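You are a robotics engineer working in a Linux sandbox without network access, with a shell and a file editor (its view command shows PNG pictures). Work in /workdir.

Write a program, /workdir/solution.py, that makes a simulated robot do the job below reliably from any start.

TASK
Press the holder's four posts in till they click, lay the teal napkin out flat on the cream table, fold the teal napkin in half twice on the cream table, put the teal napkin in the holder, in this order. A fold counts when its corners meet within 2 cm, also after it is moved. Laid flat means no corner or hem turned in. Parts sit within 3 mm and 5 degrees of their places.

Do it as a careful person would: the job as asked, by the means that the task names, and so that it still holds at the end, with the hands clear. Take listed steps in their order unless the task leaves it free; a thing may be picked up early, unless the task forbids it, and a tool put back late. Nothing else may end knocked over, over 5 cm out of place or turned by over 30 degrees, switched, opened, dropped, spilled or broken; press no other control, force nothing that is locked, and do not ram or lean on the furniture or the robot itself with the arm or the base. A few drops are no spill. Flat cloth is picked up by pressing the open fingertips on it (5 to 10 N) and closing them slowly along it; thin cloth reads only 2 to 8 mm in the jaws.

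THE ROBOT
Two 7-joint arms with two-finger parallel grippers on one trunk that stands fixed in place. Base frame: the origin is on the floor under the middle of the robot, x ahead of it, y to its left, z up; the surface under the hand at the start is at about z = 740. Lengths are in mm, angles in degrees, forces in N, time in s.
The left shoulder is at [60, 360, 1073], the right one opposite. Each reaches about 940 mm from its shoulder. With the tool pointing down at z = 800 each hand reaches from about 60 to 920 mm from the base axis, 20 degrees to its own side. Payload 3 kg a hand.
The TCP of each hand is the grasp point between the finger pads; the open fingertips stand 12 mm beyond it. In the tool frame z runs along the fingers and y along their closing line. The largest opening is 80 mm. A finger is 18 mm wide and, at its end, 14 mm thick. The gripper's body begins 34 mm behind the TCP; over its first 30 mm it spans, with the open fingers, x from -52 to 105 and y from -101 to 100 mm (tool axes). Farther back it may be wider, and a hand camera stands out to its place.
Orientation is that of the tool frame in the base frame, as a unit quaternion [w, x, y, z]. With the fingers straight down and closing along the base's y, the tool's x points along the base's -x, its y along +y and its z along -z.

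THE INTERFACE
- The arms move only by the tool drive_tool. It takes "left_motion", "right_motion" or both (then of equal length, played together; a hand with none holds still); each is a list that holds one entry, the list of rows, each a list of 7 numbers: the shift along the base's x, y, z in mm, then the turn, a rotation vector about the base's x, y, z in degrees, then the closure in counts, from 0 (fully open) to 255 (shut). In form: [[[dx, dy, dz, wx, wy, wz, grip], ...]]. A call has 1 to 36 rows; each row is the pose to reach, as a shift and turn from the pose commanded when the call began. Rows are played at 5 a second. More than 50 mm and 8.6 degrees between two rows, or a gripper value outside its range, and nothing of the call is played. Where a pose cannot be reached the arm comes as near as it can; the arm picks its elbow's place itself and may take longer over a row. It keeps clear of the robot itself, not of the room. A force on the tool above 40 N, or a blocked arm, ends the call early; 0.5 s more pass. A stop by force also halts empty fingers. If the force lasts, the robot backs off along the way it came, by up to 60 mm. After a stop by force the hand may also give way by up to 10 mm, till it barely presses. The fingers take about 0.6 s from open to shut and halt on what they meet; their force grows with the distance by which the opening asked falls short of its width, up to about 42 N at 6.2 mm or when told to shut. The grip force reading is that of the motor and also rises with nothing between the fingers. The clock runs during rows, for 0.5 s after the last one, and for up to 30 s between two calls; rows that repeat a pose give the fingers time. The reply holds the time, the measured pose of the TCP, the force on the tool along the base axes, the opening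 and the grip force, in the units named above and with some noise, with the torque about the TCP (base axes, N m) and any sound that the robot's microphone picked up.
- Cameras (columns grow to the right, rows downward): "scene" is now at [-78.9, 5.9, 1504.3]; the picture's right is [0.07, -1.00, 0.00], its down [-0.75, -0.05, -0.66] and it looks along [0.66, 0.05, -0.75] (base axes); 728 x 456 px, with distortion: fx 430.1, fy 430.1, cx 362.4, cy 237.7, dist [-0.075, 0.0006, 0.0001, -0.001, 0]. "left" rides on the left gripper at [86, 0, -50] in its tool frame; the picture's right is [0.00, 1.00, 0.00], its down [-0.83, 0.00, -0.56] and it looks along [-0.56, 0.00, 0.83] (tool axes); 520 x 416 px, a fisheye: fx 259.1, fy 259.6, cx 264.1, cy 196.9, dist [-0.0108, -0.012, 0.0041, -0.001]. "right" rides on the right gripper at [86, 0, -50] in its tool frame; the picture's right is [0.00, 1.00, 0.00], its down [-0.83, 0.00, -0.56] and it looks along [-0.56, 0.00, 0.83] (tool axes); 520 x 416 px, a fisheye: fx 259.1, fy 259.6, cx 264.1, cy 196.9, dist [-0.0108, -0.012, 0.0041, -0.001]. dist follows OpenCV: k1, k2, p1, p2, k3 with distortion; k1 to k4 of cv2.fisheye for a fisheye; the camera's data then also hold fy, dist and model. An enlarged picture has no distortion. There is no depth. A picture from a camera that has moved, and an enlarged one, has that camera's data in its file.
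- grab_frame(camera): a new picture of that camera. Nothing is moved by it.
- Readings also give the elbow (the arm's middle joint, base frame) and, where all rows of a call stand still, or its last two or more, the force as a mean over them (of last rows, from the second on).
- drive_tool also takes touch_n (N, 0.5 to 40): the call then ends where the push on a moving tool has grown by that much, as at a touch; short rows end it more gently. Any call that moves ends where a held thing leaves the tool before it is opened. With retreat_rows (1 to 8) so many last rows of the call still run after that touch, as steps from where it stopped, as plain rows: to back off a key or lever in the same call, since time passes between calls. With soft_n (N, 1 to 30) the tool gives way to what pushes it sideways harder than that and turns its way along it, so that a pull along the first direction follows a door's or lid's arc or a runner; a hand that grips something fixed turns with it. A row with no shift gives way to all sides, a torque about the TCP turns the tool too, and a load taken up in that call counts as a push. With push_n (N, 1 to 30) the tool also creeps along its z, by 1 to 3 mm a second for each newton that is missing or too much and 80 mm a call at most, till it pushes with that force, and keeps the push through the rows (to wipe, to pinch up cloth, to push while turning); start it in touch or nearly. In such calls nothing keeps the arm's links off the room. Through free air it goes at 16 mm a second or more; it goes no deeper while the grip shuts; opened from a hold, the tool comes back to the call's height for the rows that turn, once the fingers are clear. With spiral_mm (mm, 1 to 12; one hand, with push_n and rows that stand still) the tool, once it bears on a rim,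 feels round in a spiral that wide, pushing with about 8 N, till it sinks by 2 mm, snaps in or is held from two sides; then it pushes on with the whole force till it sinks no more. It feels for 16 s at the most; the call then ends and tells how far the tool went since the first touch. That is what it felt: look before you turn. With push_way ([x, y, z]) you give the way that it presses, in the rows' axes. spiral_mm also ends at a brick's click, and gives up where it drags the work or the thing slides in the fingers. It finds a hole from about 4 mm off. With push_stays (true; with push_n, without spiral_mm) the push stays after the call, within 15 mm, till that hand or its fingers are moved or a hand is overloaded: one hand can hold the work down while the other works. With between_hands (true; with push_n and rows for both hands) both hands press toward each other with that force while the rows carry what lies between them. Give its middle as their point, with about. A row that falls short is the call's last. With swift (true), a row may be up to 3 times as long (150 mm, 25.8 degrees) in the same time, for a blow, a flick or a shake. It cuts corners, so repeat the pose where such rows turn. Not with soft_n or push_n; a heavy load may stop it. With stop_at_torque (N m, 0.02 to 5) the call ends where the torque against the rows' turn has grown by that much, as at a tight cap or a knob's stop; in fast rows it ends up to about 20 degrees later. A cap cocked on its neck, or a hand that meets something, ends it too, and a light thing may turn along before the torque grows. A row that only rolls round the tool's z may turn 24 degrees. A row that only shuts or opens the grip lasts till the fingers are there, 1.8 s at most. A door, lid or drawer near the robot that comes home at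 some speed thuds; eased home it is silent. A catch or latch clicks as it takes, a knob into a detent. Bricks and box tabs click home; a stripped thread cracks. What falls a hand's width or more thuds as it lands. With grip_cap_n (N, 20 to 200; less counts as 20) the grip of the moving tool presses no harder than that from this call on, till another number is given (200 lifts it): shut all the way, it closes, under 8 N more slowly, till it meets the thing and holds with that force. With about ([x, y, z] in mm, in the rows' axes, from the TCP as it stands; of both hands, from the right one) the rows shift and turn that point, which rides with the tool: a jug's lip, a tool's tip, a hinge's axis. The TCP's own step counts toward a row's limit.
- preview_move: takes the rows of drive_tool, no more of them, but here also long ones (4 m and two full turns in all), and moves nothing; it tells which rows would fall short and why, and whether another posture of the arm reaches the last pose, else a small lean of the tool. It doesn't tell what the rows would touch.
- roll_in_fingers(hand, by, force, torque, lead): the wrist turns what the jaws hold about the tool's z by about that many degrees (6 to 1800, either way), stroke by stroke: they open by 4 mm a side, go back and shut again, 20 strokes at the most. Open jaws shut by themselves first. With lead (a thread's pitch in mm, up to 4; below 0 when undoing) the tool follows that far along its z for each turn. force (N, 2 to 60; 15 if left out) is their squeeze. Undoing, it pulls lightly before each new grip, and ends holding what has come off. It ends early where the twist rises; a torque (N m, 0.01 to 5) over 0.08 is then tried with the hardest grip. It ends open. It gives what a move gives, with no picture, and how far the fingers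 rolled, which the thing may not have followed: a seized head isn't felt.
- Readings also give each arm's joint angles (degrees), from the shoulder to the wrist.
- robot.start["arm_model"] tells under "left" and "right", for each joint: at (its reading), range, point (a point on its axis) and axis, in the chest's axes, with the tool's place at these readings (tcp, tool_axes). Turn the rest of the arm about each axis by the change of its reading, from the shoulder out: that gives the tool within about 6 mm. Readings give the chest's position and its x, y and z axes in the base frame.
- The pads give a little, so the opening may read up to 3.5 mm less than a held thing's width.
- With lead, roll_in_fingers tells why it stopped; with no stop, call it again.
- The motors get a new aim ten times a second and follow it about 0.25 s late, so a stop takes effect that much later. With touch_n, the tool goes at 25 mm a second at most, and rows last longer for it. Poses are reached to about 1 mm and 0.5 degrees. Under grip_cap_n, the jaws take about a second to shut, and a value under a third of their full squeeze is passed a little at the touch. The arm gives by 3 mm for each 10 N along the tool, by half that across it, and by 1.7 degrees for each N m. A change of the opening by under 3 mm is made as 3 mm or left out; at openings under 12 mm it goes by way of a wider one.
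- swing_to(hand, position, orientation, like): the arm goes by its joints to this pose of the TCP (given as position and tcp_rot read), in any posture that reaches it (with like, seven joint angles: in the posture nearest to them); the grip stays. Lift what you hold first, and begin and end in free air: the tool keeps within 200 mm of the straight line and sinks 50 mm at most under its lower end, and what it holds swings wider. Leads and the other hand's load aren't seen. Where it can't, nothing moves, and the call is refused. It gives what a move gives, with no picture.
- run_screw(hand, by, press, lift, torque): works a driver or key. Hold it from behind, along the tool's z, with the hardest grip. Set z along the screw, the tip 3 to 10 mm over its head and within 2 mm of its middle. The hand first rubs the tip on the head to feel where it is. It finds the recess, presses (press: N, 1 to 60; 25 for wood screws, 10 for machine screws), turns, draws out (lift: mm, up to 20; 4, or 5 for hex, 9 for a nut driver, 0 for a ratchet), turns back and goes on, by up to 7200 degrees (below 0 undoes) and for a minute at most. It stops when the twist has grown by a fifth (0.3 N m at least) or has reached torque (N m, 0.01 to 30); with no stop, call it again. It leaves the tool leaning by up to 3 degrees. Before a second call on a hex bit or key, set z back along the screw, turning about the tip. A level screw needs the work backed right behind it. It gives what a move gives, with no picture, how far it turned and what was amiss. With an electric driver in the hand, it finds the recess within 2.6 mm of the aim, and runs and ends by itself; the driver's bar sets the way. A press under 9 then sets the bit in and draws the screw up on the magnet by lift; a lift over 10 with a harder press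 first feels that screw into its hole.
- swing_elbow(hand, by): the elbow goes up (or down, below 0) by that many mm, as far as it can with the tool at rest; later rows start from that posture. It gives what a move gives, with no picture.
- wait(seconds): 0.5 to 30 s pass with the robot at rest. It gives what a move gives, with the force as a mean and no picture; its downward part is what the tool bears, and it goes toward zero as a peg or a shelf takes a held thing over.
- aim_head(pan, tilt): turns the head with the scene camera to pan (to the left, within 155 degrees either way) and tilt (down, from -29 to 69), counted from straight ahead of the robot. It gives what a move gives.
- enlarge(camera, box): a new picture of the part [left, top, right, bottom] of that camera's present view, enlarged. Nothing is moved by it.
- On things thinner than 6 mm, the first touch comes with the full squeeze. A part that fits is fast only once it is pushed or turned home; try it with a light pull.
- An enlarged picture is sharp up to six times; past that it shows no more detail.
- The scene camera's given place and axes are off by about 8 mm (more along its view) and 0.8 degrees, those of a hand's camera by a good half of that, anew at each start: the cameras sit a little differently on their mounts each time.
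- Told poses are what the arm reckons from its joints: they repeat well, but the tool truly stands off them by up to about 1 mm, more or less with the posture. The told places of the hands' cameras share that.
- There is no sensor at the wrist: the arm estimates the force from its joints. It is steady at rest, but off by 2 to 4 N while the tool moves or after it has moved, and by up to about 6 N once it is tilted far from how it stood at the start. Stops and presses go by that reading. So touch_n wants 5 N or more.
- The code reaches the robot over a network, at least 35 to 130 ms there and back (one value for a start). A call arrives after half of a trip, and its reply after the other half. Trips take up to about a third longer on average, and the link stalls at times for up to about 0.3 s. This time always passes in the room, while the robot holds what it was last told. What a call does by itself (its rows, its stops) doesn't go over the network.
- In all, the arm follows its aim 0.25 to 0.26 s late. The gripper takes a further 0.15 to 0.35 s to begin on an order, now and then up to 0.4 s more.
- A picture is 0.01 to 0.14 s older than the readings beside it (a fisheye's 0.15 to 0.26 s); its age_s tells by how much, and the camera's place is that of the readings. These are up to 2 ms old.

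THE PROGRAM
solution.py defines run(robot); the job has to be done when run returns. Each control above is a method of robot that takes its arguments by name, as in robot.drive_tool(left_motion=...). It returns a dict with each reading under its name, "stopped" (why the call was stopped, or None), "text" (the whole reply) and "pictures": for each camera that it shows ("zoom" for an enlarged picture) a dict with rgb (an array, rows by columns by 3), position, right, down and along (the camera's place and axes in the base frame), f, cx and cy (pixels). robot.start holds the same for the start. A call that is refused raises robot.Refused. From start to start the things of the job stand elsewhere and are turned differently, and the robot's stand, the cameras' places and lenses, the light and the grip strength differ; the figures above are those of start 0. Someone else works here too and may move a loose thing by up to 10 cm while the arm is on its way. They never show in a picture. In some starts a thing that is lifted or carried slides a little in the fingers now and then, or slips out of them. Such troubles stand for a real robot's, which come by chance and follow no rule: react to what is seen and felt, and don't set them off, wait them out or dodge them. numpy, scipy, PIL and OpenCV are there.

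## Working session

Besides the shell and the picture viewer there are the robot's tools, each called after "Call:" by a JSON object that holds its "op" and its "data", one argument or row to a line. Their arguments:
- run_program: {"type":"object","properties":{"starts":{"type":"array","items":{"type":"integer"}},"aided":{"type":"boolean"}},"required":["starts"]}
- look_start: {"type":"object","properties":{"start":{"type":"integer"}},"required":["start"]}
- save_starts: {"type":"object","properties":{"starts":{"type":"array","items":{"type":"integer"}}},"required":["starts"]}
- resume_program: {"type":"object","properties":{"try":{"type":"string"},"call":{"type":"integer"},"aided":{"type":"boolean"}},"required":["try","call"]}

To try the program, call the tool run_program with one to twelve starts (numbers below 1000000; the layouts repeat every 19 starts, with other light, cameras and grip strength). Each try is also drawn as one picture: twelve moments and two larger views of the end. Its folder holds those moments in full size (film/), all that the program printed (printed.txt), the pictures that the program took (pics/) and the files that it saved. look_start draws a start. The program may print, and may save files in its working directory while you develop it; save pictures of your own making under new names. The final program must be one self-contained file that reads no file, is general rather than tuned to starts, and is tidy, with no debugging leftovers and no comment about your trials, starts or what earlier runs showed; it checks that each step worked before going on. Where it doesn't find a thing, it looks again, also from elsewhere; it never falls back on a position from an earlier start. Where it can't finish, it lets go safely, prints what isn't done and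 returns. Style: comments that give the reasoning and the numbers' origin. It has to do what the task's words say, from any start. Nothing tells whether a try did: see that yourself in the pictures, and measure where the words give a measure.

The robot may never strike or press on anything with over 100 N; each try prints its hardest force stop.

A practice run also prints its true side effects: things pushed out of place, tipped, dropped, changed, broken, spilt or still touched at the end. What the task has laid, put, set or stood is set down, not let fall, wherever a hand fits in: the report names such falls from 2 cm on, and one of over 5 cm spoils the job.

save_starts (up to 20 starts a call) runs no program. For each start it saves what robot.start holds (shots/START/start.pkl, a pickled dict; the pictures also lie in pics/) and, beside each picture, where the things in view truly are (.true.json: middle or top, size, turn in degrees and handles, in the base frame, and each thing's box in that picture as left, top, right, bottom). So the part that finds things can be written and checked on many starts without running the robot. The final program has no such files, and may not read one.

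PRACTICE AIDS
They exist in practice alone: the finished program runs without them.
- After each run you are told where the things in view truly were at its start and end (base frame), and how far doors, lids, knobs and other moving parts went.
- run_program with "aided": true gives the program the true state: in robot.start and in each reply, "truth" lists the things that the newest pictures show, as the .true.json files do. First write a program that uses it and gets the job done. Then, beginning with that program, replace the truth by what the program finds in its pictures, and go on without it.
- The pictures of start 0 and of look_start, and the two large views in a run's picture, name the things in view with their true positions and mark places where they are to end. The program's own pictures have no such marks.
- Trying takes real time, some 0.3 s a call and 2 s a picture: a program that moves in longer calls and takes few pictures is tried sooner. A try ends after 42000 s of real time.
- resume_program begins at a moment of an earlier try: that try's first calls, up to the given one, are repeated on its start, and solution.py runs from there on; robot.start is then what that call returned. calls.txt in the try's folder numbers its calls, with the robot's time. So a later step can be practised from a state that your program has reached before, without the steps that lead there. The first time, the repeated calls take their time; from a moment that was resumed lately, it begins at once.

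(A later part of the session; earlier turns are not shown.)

View /workdir/v/a.png

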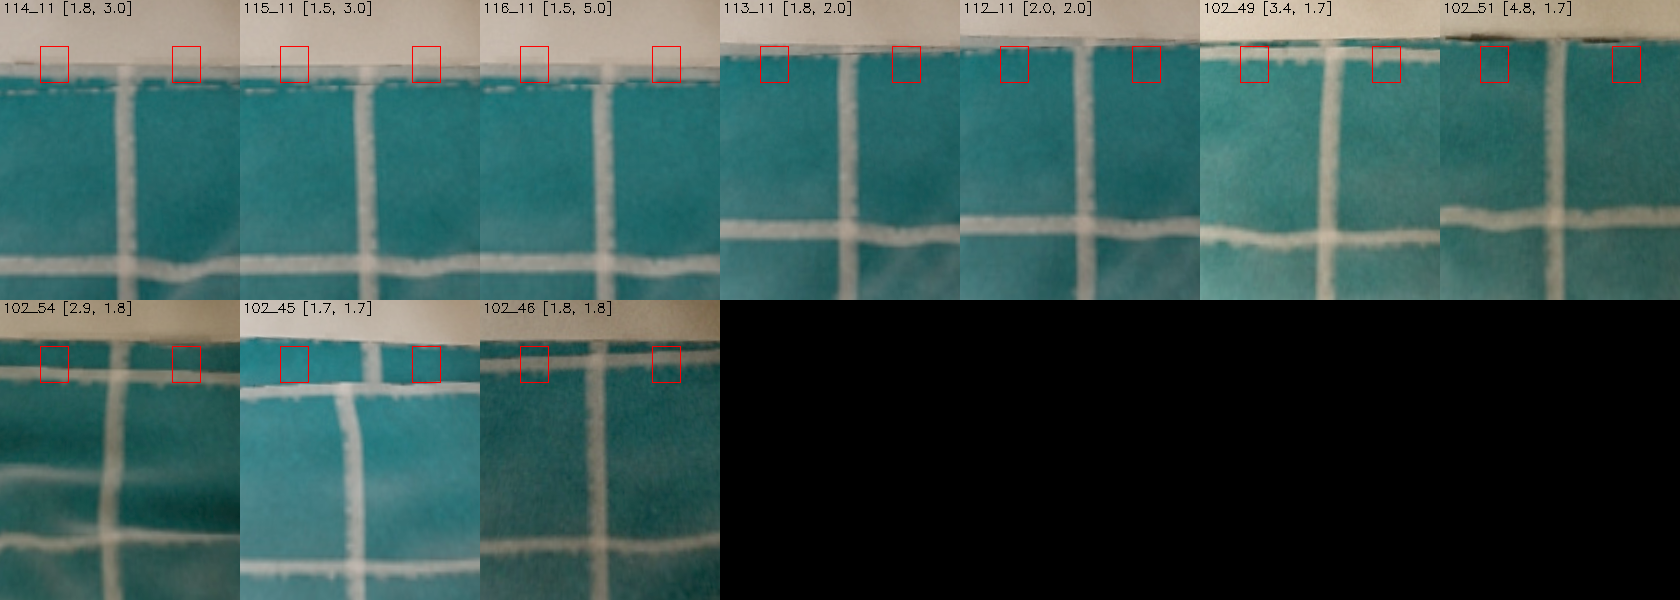

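```bash
cd /workdir && wc -l src/[a-y]_*.py && cat src/g_napkin.py
```

```text
   381 src/a_core.py
   296 src/b_vision.py
   313 src/c_room.py
   464 src/d_posts.py
   175 src/e_shape.py
   397 src/f_cloth.py
   514 src/g_napkin.py
    19 src/h_main.py
  2559 total
# ---- Steps 2 to 4: the napkin ----

STRETCHES = (420.0, 380.0, 340.0)   # corners are held about 320 apart along a hem, 450 across the middle
EDGE_LOOP = 50.0        # how much of the folded napkin is in the jaws when they hold its edge
SLANT = -60.0           # the way in which the first fold is laid; both arms still reach round it
LIP = 8.0               # the first fold leaves so much of the lower half showing, for a finger to bear on
TEAL_AREA = (NAPKIN - LINE) ** 2
POINTED = 46.0          # 14 mm behind its tip an open corner is 30 to 39 wide, one that is turned in over 50
WHOLE = 0.71            # a hem turned in leaves its cells under this share; the fingers' ridges take them to 0.75
PASSABLE, ASKEW = 20.0, 50.0
NEAREST_X = 310.0       # the hands fold up no closer to the trunk
LOW_REACH = 810.0       # from the shoulder, with as much lean as keeps the hand's camera off the table
# By what the napkin is held: how far it then trails, how deep it hangs, and (way to go, height) at the end of laying it.
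LANDING = ((55, 32), (22, 9), (0, 8))
LAYS = {"tip": (440.0, 415.0, LANDING), "tips": (345.0, 318.0, LANDING), "hem": (370.0, 336.0, ((70, 50), (0, 30)))}
# A brisk start, as (way gone, height over the hem's touch) row by row. The cloth swings back by some 30 degrees
# in a quarter of its period of 1 s; coming down so, even a creased hem trails and does not tuck under.
FLING = np.array([(0, 10), (145, -10), (243, -118), (320, -200)])
OVERHANG = 70.0         # three times as deep as a tuck; from about 130 on the napkin would slide off the table
RIM_TILT, RIM_JAWS, RIM_IN = 10, 52.0, 4.0  # DEV


class Napkin:
    """Lays the napkin flat, folds it twice and puts it in the holder."""

    def __init__(self, room):
        self.room, self.rig, self.hands = room, room.rig, Hands(room)
        self.near, self.far = room.table[0] + np.array([-0.5, 0.5]) * TABLE_SIZE[0]
        self.hem_x = max(self.near + 30, 430.0)     # from a near hem that lies here the left hand can lift it high
        self.laid = None    # where the hands last let go, and the way they were going
        self.tried = []     # (hand, place) of the pinches made so far
        self.chance = np.random.default_rng(0)

    @property
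    def spot(self):
        """Where the napkin is folded: at 655 mm both wrists are well bent, if the far wall leaves room."""
        x = min(655.0, self.room.table[0] + 35)
        return np.array([x, max(x - 575, self.room.table[1] + 32)])     # the holder needs the room on its right

    def clear_lane(self):
        """Slides the holder to the table's right edge; the work is done between it and the block."""
        room = self.room
        room.slide_holder(np.array([750.0, room.table[1] - TABLE_SIZE[1] / 2 + 142,
                                    90 * round(room.holder[2] / 90)]), 15.0, 8.0)
        room.refind_block()
        right = placed(rectangle(HOLDER_SIDE, HOLDER_SIDE), room.holder)[:, 1].max()
        left = placed(rectangle(*BLOCK_SIZE), room.block)[:, 1].min()
        room.lane = min(right + 280, max((right + left) / 2, left - 225))
        log("lane", round(self.room.lane), "near", round(self.near), "between", round(right), round(left)); dump_state(room)  # DEV

    def see(self, tag="", level=TABLE_Z + 2):
        """The napkin's outline from the head, which turns if it has to search."""
        room = self.room
        room.park()
        for aim in HEAD_AIMS:
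            view, cream = room.look_from(aim), room.cream["scene"]
            rough = Outline(view, cream, room.table, level)
            if rough.found:
                low, high = rough.points.min(0) - 60, rough.points.max(0) + 60
                view = self.rig.enlarge(view, [(x, y, level) for x in (low[0], high[0]) for y in (low[1], high[1])])
                outline = Outline(view, cream, room.table, level)
                if outline.found:
                    keep(room, tag, view); log("SEE", tag, "#%d" % (len(SAVED) - 1), outline.box.round(), round(outline.length), round(outline.width), "fill", round(outline.fill, 3), "cell", outline.cells[[15, 7, 3]].round(2).tolist(), "area", round(outline.area / 1000), "C", sum(t.true for t in outline.tips), told(self.rig), "t", round(self.rig.now["time_s"]))  # DEV
                    return outline
        raise Trouble("the napkin is not to be seen")

    def sight(self, outline, pinches, poses):
        """Hovers, and returns each hand's view and the shift that it calls for; None if that fails."""
        if not self.hands.hover(pinches, poses):
            log("  hover failed", self.hands.poses())  # DEV
            return None
        views, shifts = {}, {}
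        for hand, pinch in pinches.items():
            view, cream = self.room.look(hand), self.room.cream[hand]
            shift, agreement = outline.shift_to(view, cream, pinch.place)
            keep(self.room, "hover", view, hand); log("  shift", hand, shift, round(agreement, 2))  # DEV
            if agreement < 0.3:     # it has been moved; flat cloth in its place scores 0.8 and more, a heap 0.5
                return None
            found = pinch.corner and find_corner(view, cream, pinch.corner[0] + shift, *pinch.corner[1:], 26.0)
            if pinch.corner: log("  end", hand, found and found[0] - pinch.corner[0], found and near_truth(self.rig, found[0], *pinch.corner[1:]))  # DEV
            views[hand], shifts[hand] = view, found[0] - pinch.corner[0] if found else shift
        return views, shifts

    def lay_way(self, hold, end, ahead, grip):
        """The way that lays the hanging cloth down behind the hands, which stop at `end`.

        Where there is room, they go farther than it is long, which draws it straight.
        """
        (length, hang, last), angle = LAYS[grip], wrap(angle_of(ahead), 180)
        for lead in (140, 110, 80, 55, 30, 10, -15, -30)[0 if hold.gap else 3:]:
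            start = end - (length + lead) * ahead
            if start[0] > NEAREST_X and self.hands.passable([hold.poses(start, TOUCH_Z + hang + 35, angle)]):
                break
        first = FLING * [min(1.0, (length + lead - 80) / FLING[-1, 0]), 1] if hold.gap else ((0, 5), (lead + 25, -55))
        marks = [(length + lead - gone, hang + z) for gone, z in ((0, 35), *first)] + list(last)
        return [hold.poses(end - back * ahead, TOUCH_Z + z, angle) for back, z in marks]

    # -- laying it flat --

    def is_pointed(self, place, out, brush=False):
        """Whether a hand sees the corner near that place lie open; if it may, it brushes a blunt one and looks again."""
        room = self.room
        for brushed in (not brush, True):
            stroke = self.hands.stroke(place, out)
            if stroke is None:
                log("  no stroke", place)  # DEV
                break
            hand, lookout, way = stroke
            room.park([OTHER[hand]])
            room.travel(hand, lookout, rest=1)
            view = room.look(hand)
            found = find_tip(view, room.cream[hand], place, out)
            keep(room, "corner", view, hand); log("  corner", hand, place.astype(int), found and (found[0].astype(int), found[1]), corner_truth(self.rig, view, place))  # DEV
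            if found is None:
                break
            way, place = [pose.moved(at(found[0] - place, 0)) for pose in way], found[0]
            if found[1] < POINTED:
                return True
            if brushed or not all(room.clear(hand, pose, 0.0) for pose in way):
                break
            room.travel(hand, way[0].at_height(TRAVEL_Z))
            self.hands.brush(hand, way)
        return False

    def trailed(self, place):
        """How far behind the hands a place lay when they last let go."""
        return 0.0 if self.laid is None else (self.laid[0] - place) @ self.laid[1]

    def slide(self, outline, *legs):
        """Slides the lying napkin through each leg's stops (x, y, angle of the hands); returns its outline then, or None."""
        hands, ways = self.hands, [self.hands.glide_way(leg) for leg in legs]
        self.room.park()
        if not (all(ways) and hands.passable(sum(ways, [])) and self.rig.can_follow(hands.approach(ways[0][0]) + sum(ways, []))):
            log("  no glide", legs, [bool(w) for w in ways])  # DEV
            return None
        if self.sight(outline, {hand: Pinch(pose.p[:2], pose.yaw, GLIDE_JAWS) for hand, pose in ways[0][0].items()}, ways[0][0]):
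            self.laid = None
            for way in ways:
                hands.glide(way)
            return self.see("slid")
        return None

    def scrape(self, outline):
        """Hangs the near hem over the table's edge and draws it back, which opens whatever is tucked under there.

        The fingers stand near the hem that leads, for cloth pleats if more than about 130 mm of it is pushed.
        """
        (right, _), (far_right, _), (far_left, _), (left, _) = outline.corners()
        hem, angle = (left.place + right.place) / 2, wrap(angle_of(left.place - right.place) - 90)
        depth, lane = dist(hem, (far_left.place + far_right.place) / 2) - 100, self.room.lane
        log(" scrape")  # DEV
        return self.slide(outline, [(*(hem + 125 * heading(angle)), angle), (self.near - OVERHANG + 125, lane, 0)],
                          [(self.near - OVERHANG + depth, lane, 0), (self.hem_x + depth, lane, 0)])

    def turn(self, outline, way):
        """Turns the napkin by a quarter, with the fingers on a diagonal, which keeps it square."""
        start, x = wrap(outline.box[2], 90) - 45 * way, self.hem_x + NAPKIN / 2
        log(" turn", way)  # DEV
        return self.slide(outline, [(*outline.box[:2], start), (x, self.room.lane - 20, 0), (x, self.room.lane - 10, 45 * way)])

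    def mend(self, outline, doubtful):
        """Opens those of its four corners that are doubtful, with their hems; returns the outline, or None if that fails."""
        def is_sound(k, brush=False):
            tip, out = outline.corners()[k]
            log("  quarter", k, round(outline.quarter_share(tip.place, out), 2))  # DEV
            return outline.quarter_share(tip.place, out) > WHOLE and self.is_pointed(tip.place, out, brush)

        flawed = [doubt and not is_sound(k) for k, doubt in enumerate(doubtful)]
        while outline and any(flawed):
            if flawed[0] or flawed[3]:
                # The brush is for what is turned in on top; it comes second, as it would set the crease of a tuck.
                outline = self.scrape(outline)
                if outline and not all(is_sound(k, True) for k in (0, 3) if flawed[k]):
                    return None
                flawed[0] = flawed[3] = False
            else:
                way = 1 if flawed[2] else -1
                outline, flawed = self.turn(outline, way), list(np.roll(flawed, way))
        return outline and self.see("mended")

    def lay_flat(self):
        """Takes the napkin up and lays it down till it lies flat, and returns its outline."""
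        grip = None
        for _ in range(40):
            outline = self.see("s0")
            nearly = grip == "hem" or outline.cells[15] > 0.78 and outline.area > 0.96 * TEAL_AREA
            if outline.area > 0.78 * TEAL_AREA and outline.fill > 0.85:
                # Corners that were held by their tips are left ridged; the next hold, by a hem, sees to those.
                mended = self.mend(outline, [nearly or self.trailed(tip.place) > 190 for tip, _ in outline.corners()])
                outline = mended or self.see("s0b")
                if nearly and mended and outline.cells[15] > WHOLE and outline.area > 0.95 * TEAL_AREA:
                    log('FLAT')  # DEV
                    return outline
            for _, grip, pinches, way in self.moves(outline):
                if self.spread(outline, grip, pinches, way):
                    break
            else:
                raise Trouble("no part of the napkin can be reached")
        raise Trouble("the napkin would not lie flat")

    def tip_worth(self, tip):
        """How likely a tip is one of the napkin's corners; they hang lowest, so they trail when it is laid down."""
        return ((3.0 if tip.true else np.interp(tip.opening, (60, 100, 140), (1.6, 1.0, 0.2)))
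                + np.interp(self.trailed(tip.place), (70, 220), (0, 2)))

    def pair_worth(self, outline, a, b):
        """How likely two tips are the ends of one hem; from those the napkin hangs flat."""
        span, line = dist(a.place, b.place), unit(b.place - a.place)
        worth = self.tip_worth(a) + self.tip_worth(b) + np.interp(span, (150, 340, 390, 430), (0, 1.5, 1.5, -3))
        # Between opposite corners the outline is much longer than a hem.
        worth += np.interp(abs(wrap(a.along - b.along, outline.girth)), (400, 480), (0, -5))
        # A true corner's hems run off at 135 degrees to its way out.
        return worth + sum(np.interp(tip.out @ way, (-0.96, -0.86, -0.5, -0.2), (-2, 1.5, 1.5, 0))
                           for tip, way in ((a, line), (b, -line)) if tip.true)

    def tip_pinch(self, tip):
        """A corner buckles best along a hem. A blunt tip may be a corner that is turned in; the pinch keeps behind that."""
        depth = 38 if tip.true else np.interp(tip.opening, (100, 115), (38, 48))
        return Pinch(tip.place - depth * tip.out, angle_of(tip.out) + 45, free=True)

    def moves(self, outline):
        """(worth, grip, pinches, way along x) of the ways to take the napkin up and lay it down more open.

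        An edge is drawn the way it faces, so the cloth doesn't turn over in the fingers.
        """
        moves = [(self.tip_worth(tip) - dist(tip.place, SHOULDER[hand][:2]) / 300, "tip", {hand: self.tip_pinch(tip)}, -1)
                 for tip in outline.tips for hand in HANDS]
        for left, right in itertools.permutations(outline.tips, 2):
            span, angle = dist(left.place, right.place), wrap(angle_of(left.place - right.place) - 90)
            pinches = {"left": self.tip_pinch(left), "right": self.tip_pinch(right)}
            # The arms need more room when one hand is behind the other, and most with the right one ahead.
            if (not -60 < angle < 100 or dist(*(pinch.place for pinch in pinches.values()))
                    < np.interp(angle, (-60, -30, 35, 60), (260, 165, 165, 210))):
                continue
            worth = self.pair_worth(outline, left, right) - abs(angle) / 50
            way = 1 if ((left.place + right.place) / 2 - outline.middle) @ heading(angle) > 0 else -1
            whole = outline.wholeness(left.place, right.place) if 315 < span < 390 else 0.0
            moves.append((worth + 4 * whole, "tips", pinches, way))
            if whole > 0.5 and all(tip.opening < 122 for tip in (left, right)):
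                rakes = {hand: hem_pinch(tip.place, -way * heading(angle), -SIDE[hand] * heading(angle + 90))
< truncated lines 251-254 >
...is not worth making again and again
            repeats = sum(hand in move[2] and dist(place, move[2][hand].place) < 12 for hand, place in self.tried[-12:])
            return repeats - move[0] - 0.6 * self.chance.random()

        return sorted(moves, key=rank)

    def spread(self, outline, grip, pinches, way):
        """Takes the napkin up by those pinches, draws it taut and lays it down; False if no way is found."""
        hands, lane, high = self.hands, self.room.lane, TOUCH_Z + LAYS[grip][1] + 35
        # A single tip is drawn aslant, so that it and the corner that trails each come to lie on one hand's side.
        ahead, middle = heading(130) if grip == "tip" else way * heading(0), np.array([600.0, lane])

        def end(hold):
            if way < 0:
                return np.array([self.hem_x + 20 * (grip != "hem"), lane + 160 * (grip == "tip")])
            reach = SHOULDER["right"][0] + math.sqrt(LOW_REACH ** 2 - (lane - hold.gap / 2 - SHOULDER["right"][1]) ** 2)
            return np.array([min(reach, max(815, self.near + 400), self.far - 125), lane])

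        def lift(hold):
            return hold.lift_way(middle, high)

        def lay(hold, gap=0.0):
            hold.gap = hold.gap and max(hold.gap, gap)
            return [hold.poses(middle, high)] + self.lay_way(hold, end(hold), ahead, grip)

        poses = hands.plan(pinches, lambda hold: lift(hold) + lay(hold, STRETCHES[-1] if grip == "tips" else 295))
        if poses is None:
            return False
        log(" move", grip, way, {h: p.place.astype(int) for h, p in pinches.items()})  # DEV
        self.tried += [(hand, pinch.place) for hand, pinch in pinches.items()]
        sights = self.sight(outline, pinches, poses)
        if sights is None:
            return True
        poses = shifted(poses, sights[1])
        hands.pinch(poses)
        for hand, pose in poses.items():
            deeper = pose.moved(at(12 * unit(outline.middle - pose.p[:2]), 0))
            if not hands.holds(hand) and pinches[hand].free and self.room.clear(hand, deeper, 56.0):
                hands.pinch({hand: deeper}, 56.0)
        if all(map(hands.holds, poses)) and hands.carry(lift(Hold(hands.poses())), 200):
            hands.untwist()
            if grip == "tips":
                hands.draw_taut(next((gap for gap in STRETCHES if hands.passable(lay(Hold(hands.poses()), gap))), 320), 8.0)
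            else:
                hands.draw_taut(Hold(hands.poses()).gap + 40, 3.0)
            log("  hang", round(Hold(hands.poses()).gap), [self.rig.width(h) for h in poses])  # DEV
            self.laid, down = (end(Hold(hands.poses())), ahead), lay(Hold(hands.poses()))
            if grip == "tip":
                hands.carry(down[1:2], 150, rest=4) and hands.carry(down[2:], 150)
            elif hands.carry(down[1:2], 150) and hands.fling(down[2:6]) and hands.carry(down[6:], 150) and grip == "hem":
                hands.iron_out()
                return True
        hands.let_go()
        return True

    # -- folding --

    def take_edge(self, outline, facing, length, pinch_at, route):
        """Takes up the edge that faces about that way by its ends, if a route then leads on; True if both hands hold."""
        out, reach = outline.side(facing)
        along = {hand: SIDE[hand] * np.sign(out[0]) * left_of(-out) for hand in HANDS}
        pinches = {hand: pinch_at(outline.box[:2] + reach * out - length / 2 * along[hand], -out, along[hand]) for hand in HANDS}
        poses = self.hands.plan(pinches, route)
        sights = poses and self.sight(outline, pinches, poses)
        if not sights:
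            log("  no edge", poses, {h: self.hands.stances(h, p) for h, p in pinches.items()})  # DEV
            return False
        return self.take(shifted(poses, sights[1]),
                         {hand: level_grid(pinch.corner[0] + sights[1][hand], -out, along[hand], (4, 20), (8, 34))
                          for hand, pinch in pinches.items() if pinch.step})

    def take(self, poses, patches):
        """Pinches, and lets go again unless all hold and each hand sees its patch of table bared of every layer."""
        hands = self.hands
        held = hands.pinch(poses)
        probe(hands, "held")  # DEV
        for hand, patch in patches.items():
            left_behind = teal_in(self.room.look(hand), self.room.cream[hand], patch).mean()
            log("  left behind", hand, round(left_behind, 2))  # DEV
            held = held and left_behind < 1.3
        if not held:
            hands.shift(-18 * UP, speed=40)
            hands.let_go()
        return held

    def arc(self, hold, hem, ahead, foot):
        """The last quarter of a fold, up to 30 mm over the lower half, which lies `ahead` of its hem.

        The fingertips end `foot` short of that hem, and keep inside the circle that would draw the cloth taut.
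        """
        marks = [[NAPKIN / 2, 4] + (NAPKIN / 2 - foot - slack) * heading(turn)
                 for turn, slack in ((102, 26), (119, 26), (135, 22), (151, 12), (164, 10))] + [(foot + 1, 30)]
        return [hold.poses(hem + s * ahead, TOUCH_Z + z, wrap(angle_of(ahead), 180)) for s, z in marks]

    def fold_over(self, way, hem, ahead, foot):
        """Goes that way and on along the arc; True if the hands still hold at its end.

        The hands' cameras see where the lower half's corners have come to lie, and the arc is set by that.
        """
        hands, hold = self.hands, Hold(self.hands.poses())
        for part, speed in ((slice(0, 3), 140), (slice(3, 4), 100), (slice(4, 5), 70)):
            if not hands.carry(way + self.arc(hold, hem, ahead, foot)[part], speed, rest=2):
                return False
            way, line, middles = [], left_of(ahead), {}
            for hand in HANDS:
                view, out = self.room.look(hand), SIDE[hand] * line
                found = find_corner(view, self.room.cream[hand], hem + NAPKIN / 2 * out, ahead, -out, 50.0)
                keep(self.room, "arc", view, hand); log("  lying", hand, found and ((found[0] - NAPKIN / 2 * out - hem) @ np.array([ahead, line]).T, near_truth(self.rig, found[0], ahead, -out)))  # DEV
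                if found is not None:
                    middles[hand] = found[0] - NAPKIN / 2 * out
            if len(middles) == 2:
                # The ends are a side apart along the line, so what they differ by square to it is the hem's turn.
                ahead = unit(ahead - line * ((middles["left"] - middles["right"]) @ ahead) / NAPKIN)
            hem = np.mean(list(middles.values()), 0) if middles else hem
        return hands.carry(self.arc(hold, hem, ahead, foot)[5:], 70)

    def fold_first(self, outline):
        """Lifts the napkin by its near hem, lays its lower half down aslant, and comes back over that.

        Aslant, because the hands can't stand behind each other as close as the second fold would need.
        """
        hands, ahead, foot = self.hands, heading(SLANT), HEM_INSET + 3 + LIP
        hem, hang = self.spot - NAPKIN / 4 * ahead, LAYS["hem"][1]

        def lead(hold):
            return next((s for s in (-140, -120, -100) if hold.poses(hem + s * ahead, TOUCH_Z + hang + 35, SLANT)), -80)

        def run_up(hold):   # more than half is laid down; rolling that back keeps the upper half taut
            marks = [*FLING[:3] + [lead(hold), hang], (NAPKIN / 2 + 38, NAPKIN / 2 - 62)]
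            return [hold.poses(hem + s * ahead, TOUCH_Z + z, SLANT) for s, z in marks]

        def lift(hold):
            return hold.lift_way(hem + lead(hold) * ahead, TOUCH_Z + hang + 35, SLANT)

        def route(hold):    # the cameras have to be on the side of the lower hem
            return max(map(abs, hold.yaws.values())) < 45 and lift(hold) + run_up(hold) + self.arc(hold, hem, ahead, foot)

        if self.take_edge(outline, 180, NAPKIN, hem_pinch, route):
            if hands.carry(lift(Hold(hands.poses())), 180):
                hands.untwist()
                hands.draw_taut(Hold(hands.poses()).gap + 40, 3.0)
                probe(hands, "hang")  # DEV
                way = run_up(Hold(hands.poses()))
                if hands.fling(way[:3]) and self.fold_over(way[3:], hem, ahead, foot):
                    return hands.iron_out()
            hands.let_go()

    def fold_second(self, outline):
        """Lifts the strip by its middle, so that it hangs doubled, and lays it down.

        An end of two layers could only be taken by a deep loop, which would leave its corners creased.
        The left fingers stand on their edges on the lower layer's lip; the upper one rises with that.
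        """
        hands, ahead = self.hands, outline.side(0)[0]
        line, angle = left_of(ahead), angle_of(ahead)
        rim = outline.box[:2] + outline.width / 2 * line
        pinches = {"left": Pinch(rim - (RIM_IN + 9) * line, angle + 90, RIM_JAWS, tilts=(RIM_TILT,), tilt=RIM_TILT),
                   "right": Pinch(rim - 172 * line, angle + 90, RIM_JAWS, tilts=(0, 6, 12, -6))}

        def lift(hold):
            return hold.lift_way(self.spot - 100 * ahead, TOUCH_Z + LAYS["crease"][1] + 35, angle)

        def route(hold):
            return heading(hold.yaws["left"] + hold.angle) @ line < 0 and lift(hold) + self.lay_way(hold, self.spot, ahead, "crease")

        poses = hands.plan(pinches, route)
        sights = poses and self.sight(outline, pinches, poses)
        if not sights:
            log("  no middle", poses)  # DEV
            return
        views, shifts = sights

        def edge(hand, guess, inward):
            return find_edge(views[hand], self.room.cream[hand], guess, inward)

        # Each camera sees both ends; they face each other, so their errors cancel.
        ends = [[edge(hand, outline.box[:2] - way * NAPKIN / 2 * ahead, way * ahead) for way in (1, -1)] for hand in HANDS]
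        along = [(near - far) / 2 for near, far in ends if None not in (near, far)] or [shifts["left"] @ ahead]
        across = edge("left", rim, -line)
        rim += np.mean(along) * ahead + (shifts["left"] @ line if across is None else -across) * line
        heel = poses["left"].p + poses["left"].rot @ [FINGER[0] / 2, 0, TIP]
        C = corners(self.rig); log("  middle", ends, across, shifts["left"] @ np.array([ahead, line]).T, C is not None and ((C[:, :2] - rim) @ np.array([ahead, line]).T).round().astype(int).tolist())  # DEV
        if self.take(shifted(poses, dict.fromkeys(HANDS, rim - RIM_IN * line - heel[:2])),
                     {"left": level_grid(rim, -line, ahead, (10, 22), (-8, 8))}):
            hold = Hold(hands.poses())
            down = self.lay_way(hold, self.spot, ahead, "crease")
            if hands.carry(lift(hold) + down[:1], 120, rest=4):
                probe(hands, "hang")  # DEV
                hands.carry(down[1:], 90)
                probe(hands, "down")  # DEV
            hands.let_go()

    def strip_misfit(self, outline):
        """About how far the corners are from meeting: each half sticks out by half of it."""
        return max(abs(outline.length - 367), 2 * abs(outline.width - 189), 400 * (0.945 - outline.fill))

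    def square_misfit(self, outline):
        return max(2 * abs(outline.length - 192), abs(outline.width - 180), 400 * (0.945 - outline.fill))

    # -- into the holder --

    def fetch_holder(self, outline):
        """Slides the holder to where both hands reach it, just to the right of the folded napkin."""
        room = self.room
        room.slide_holder(np.array([580.0, outline.points[:, 1].min() - 155, 90 * round(room.holder[2] / 90)]), 10.0, 10.0)

    def load(self, outline):
        """Takes the folded napkin by its far edge, which is the second crease, and lays it down between the posts."""
        hands, holder = self.hands, self.room.holder
        angle, hang = wrap(holder[2], 90), NAPKIN / 2 - EDGE_LOOP
        # The corners pass 15 mm over the posts; at the end the hands' bodies are just over them.
        marks = ((-95, hang + 70), (-100, hang + 8), (-60, hang - 15), (-10, 75), (30, 36), (NAPKIN / 4 - EDGE_LOOP, 22))

        def route(hold):
            lay = [hold.poses(holder[:2] + s * heading(angle), HOLDER_Z + TIP + z, angle) for s, z in marks]
            high = HOLDER_Z + TIP + marks[0][1]
            over = hold.lift_way(holder[:2] + marks[0][0] * heading(angle), high, angle)
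            return [poses and {h: pose.at_height(high) for h, pose in poses.items()} for poses in over] + lay[1:]

        if self.take_edge(outline, SLANT + 90, NAPKIN / 2, edge_pinch, route):
            way = route(Hold(hands.poses()))
            if hands.carry(way[:5], 130, rest=4):
                probe(hands, "hang")  # DEV
                hands.carry(way[5:], 70)
            probe(hands, "down")  # DEV
            hands.let_go()

    def is_loaded(self, outline):
        own = own_places(outline.points, self.room.holder)
        return np.abs(own).max() < 125 and outline.length < 205 and outline.width > 145 and outline.fill > 0.88

    def halve(self, outline, fold, misfit):
        """Makes a fold and checks it; returns the folded napkin's outline, or None if it has come out wrong."""
        area = outline.area
        for _ in range(3):
            fold(outline)
            probe(self.hands, "after")  # DEV
            outline = self.see(fold.__name__)
            gaps(self.rig, fold.__name__, heading(SLANT + 90)); top_view(self, outline, fold.__name__)  # DEV
            if outline.area < 0.92 * area:     # else it has not been got hold of
                break
        log(" misfit", round(misfit(outline)))  # DEV
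        return outline if misfit(outline) < PASSABLE else None

    def put_in_holder(self, outline):
        """True once the folded napkin is seen to lie between the posts."""
        for _ in range(3):
            self.fetch_holder(outline)
            outline = self.see("fetched")
            if self.square_misfit(outline) > ASKEW:
                break
            self.load(outline)
            probe(self.hands, "after")  # DEV
            outline = self.see("loaded", HOLDER_Z + 6)
            gaps(self.rig, "loaded", heading(0)); top_view(self, outline, "loaded")  # DEV
            if self.is_loaded(outline):
                return True
        return False

    def run(self):
        """Where a step has failed its check, it all begins again with laying the napkin flat."""
        for _ in range(5):
            self.clear_lane()
            outline = self.halve(self.lay_flat(), self.fold_first, self.strip_misfit)
            outline = outline and self.halve(outline, self.fold_second, self.square_misfit)
            if outline and self.put_in_holder(outline):
                return
            outline = self.see()
            if self.room.level_at(outline.middle) > TABLE_Z:
                self.hands.heap_aside(outline, [])
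        raise Trouble("the napkin is not folded and in the holder")
```

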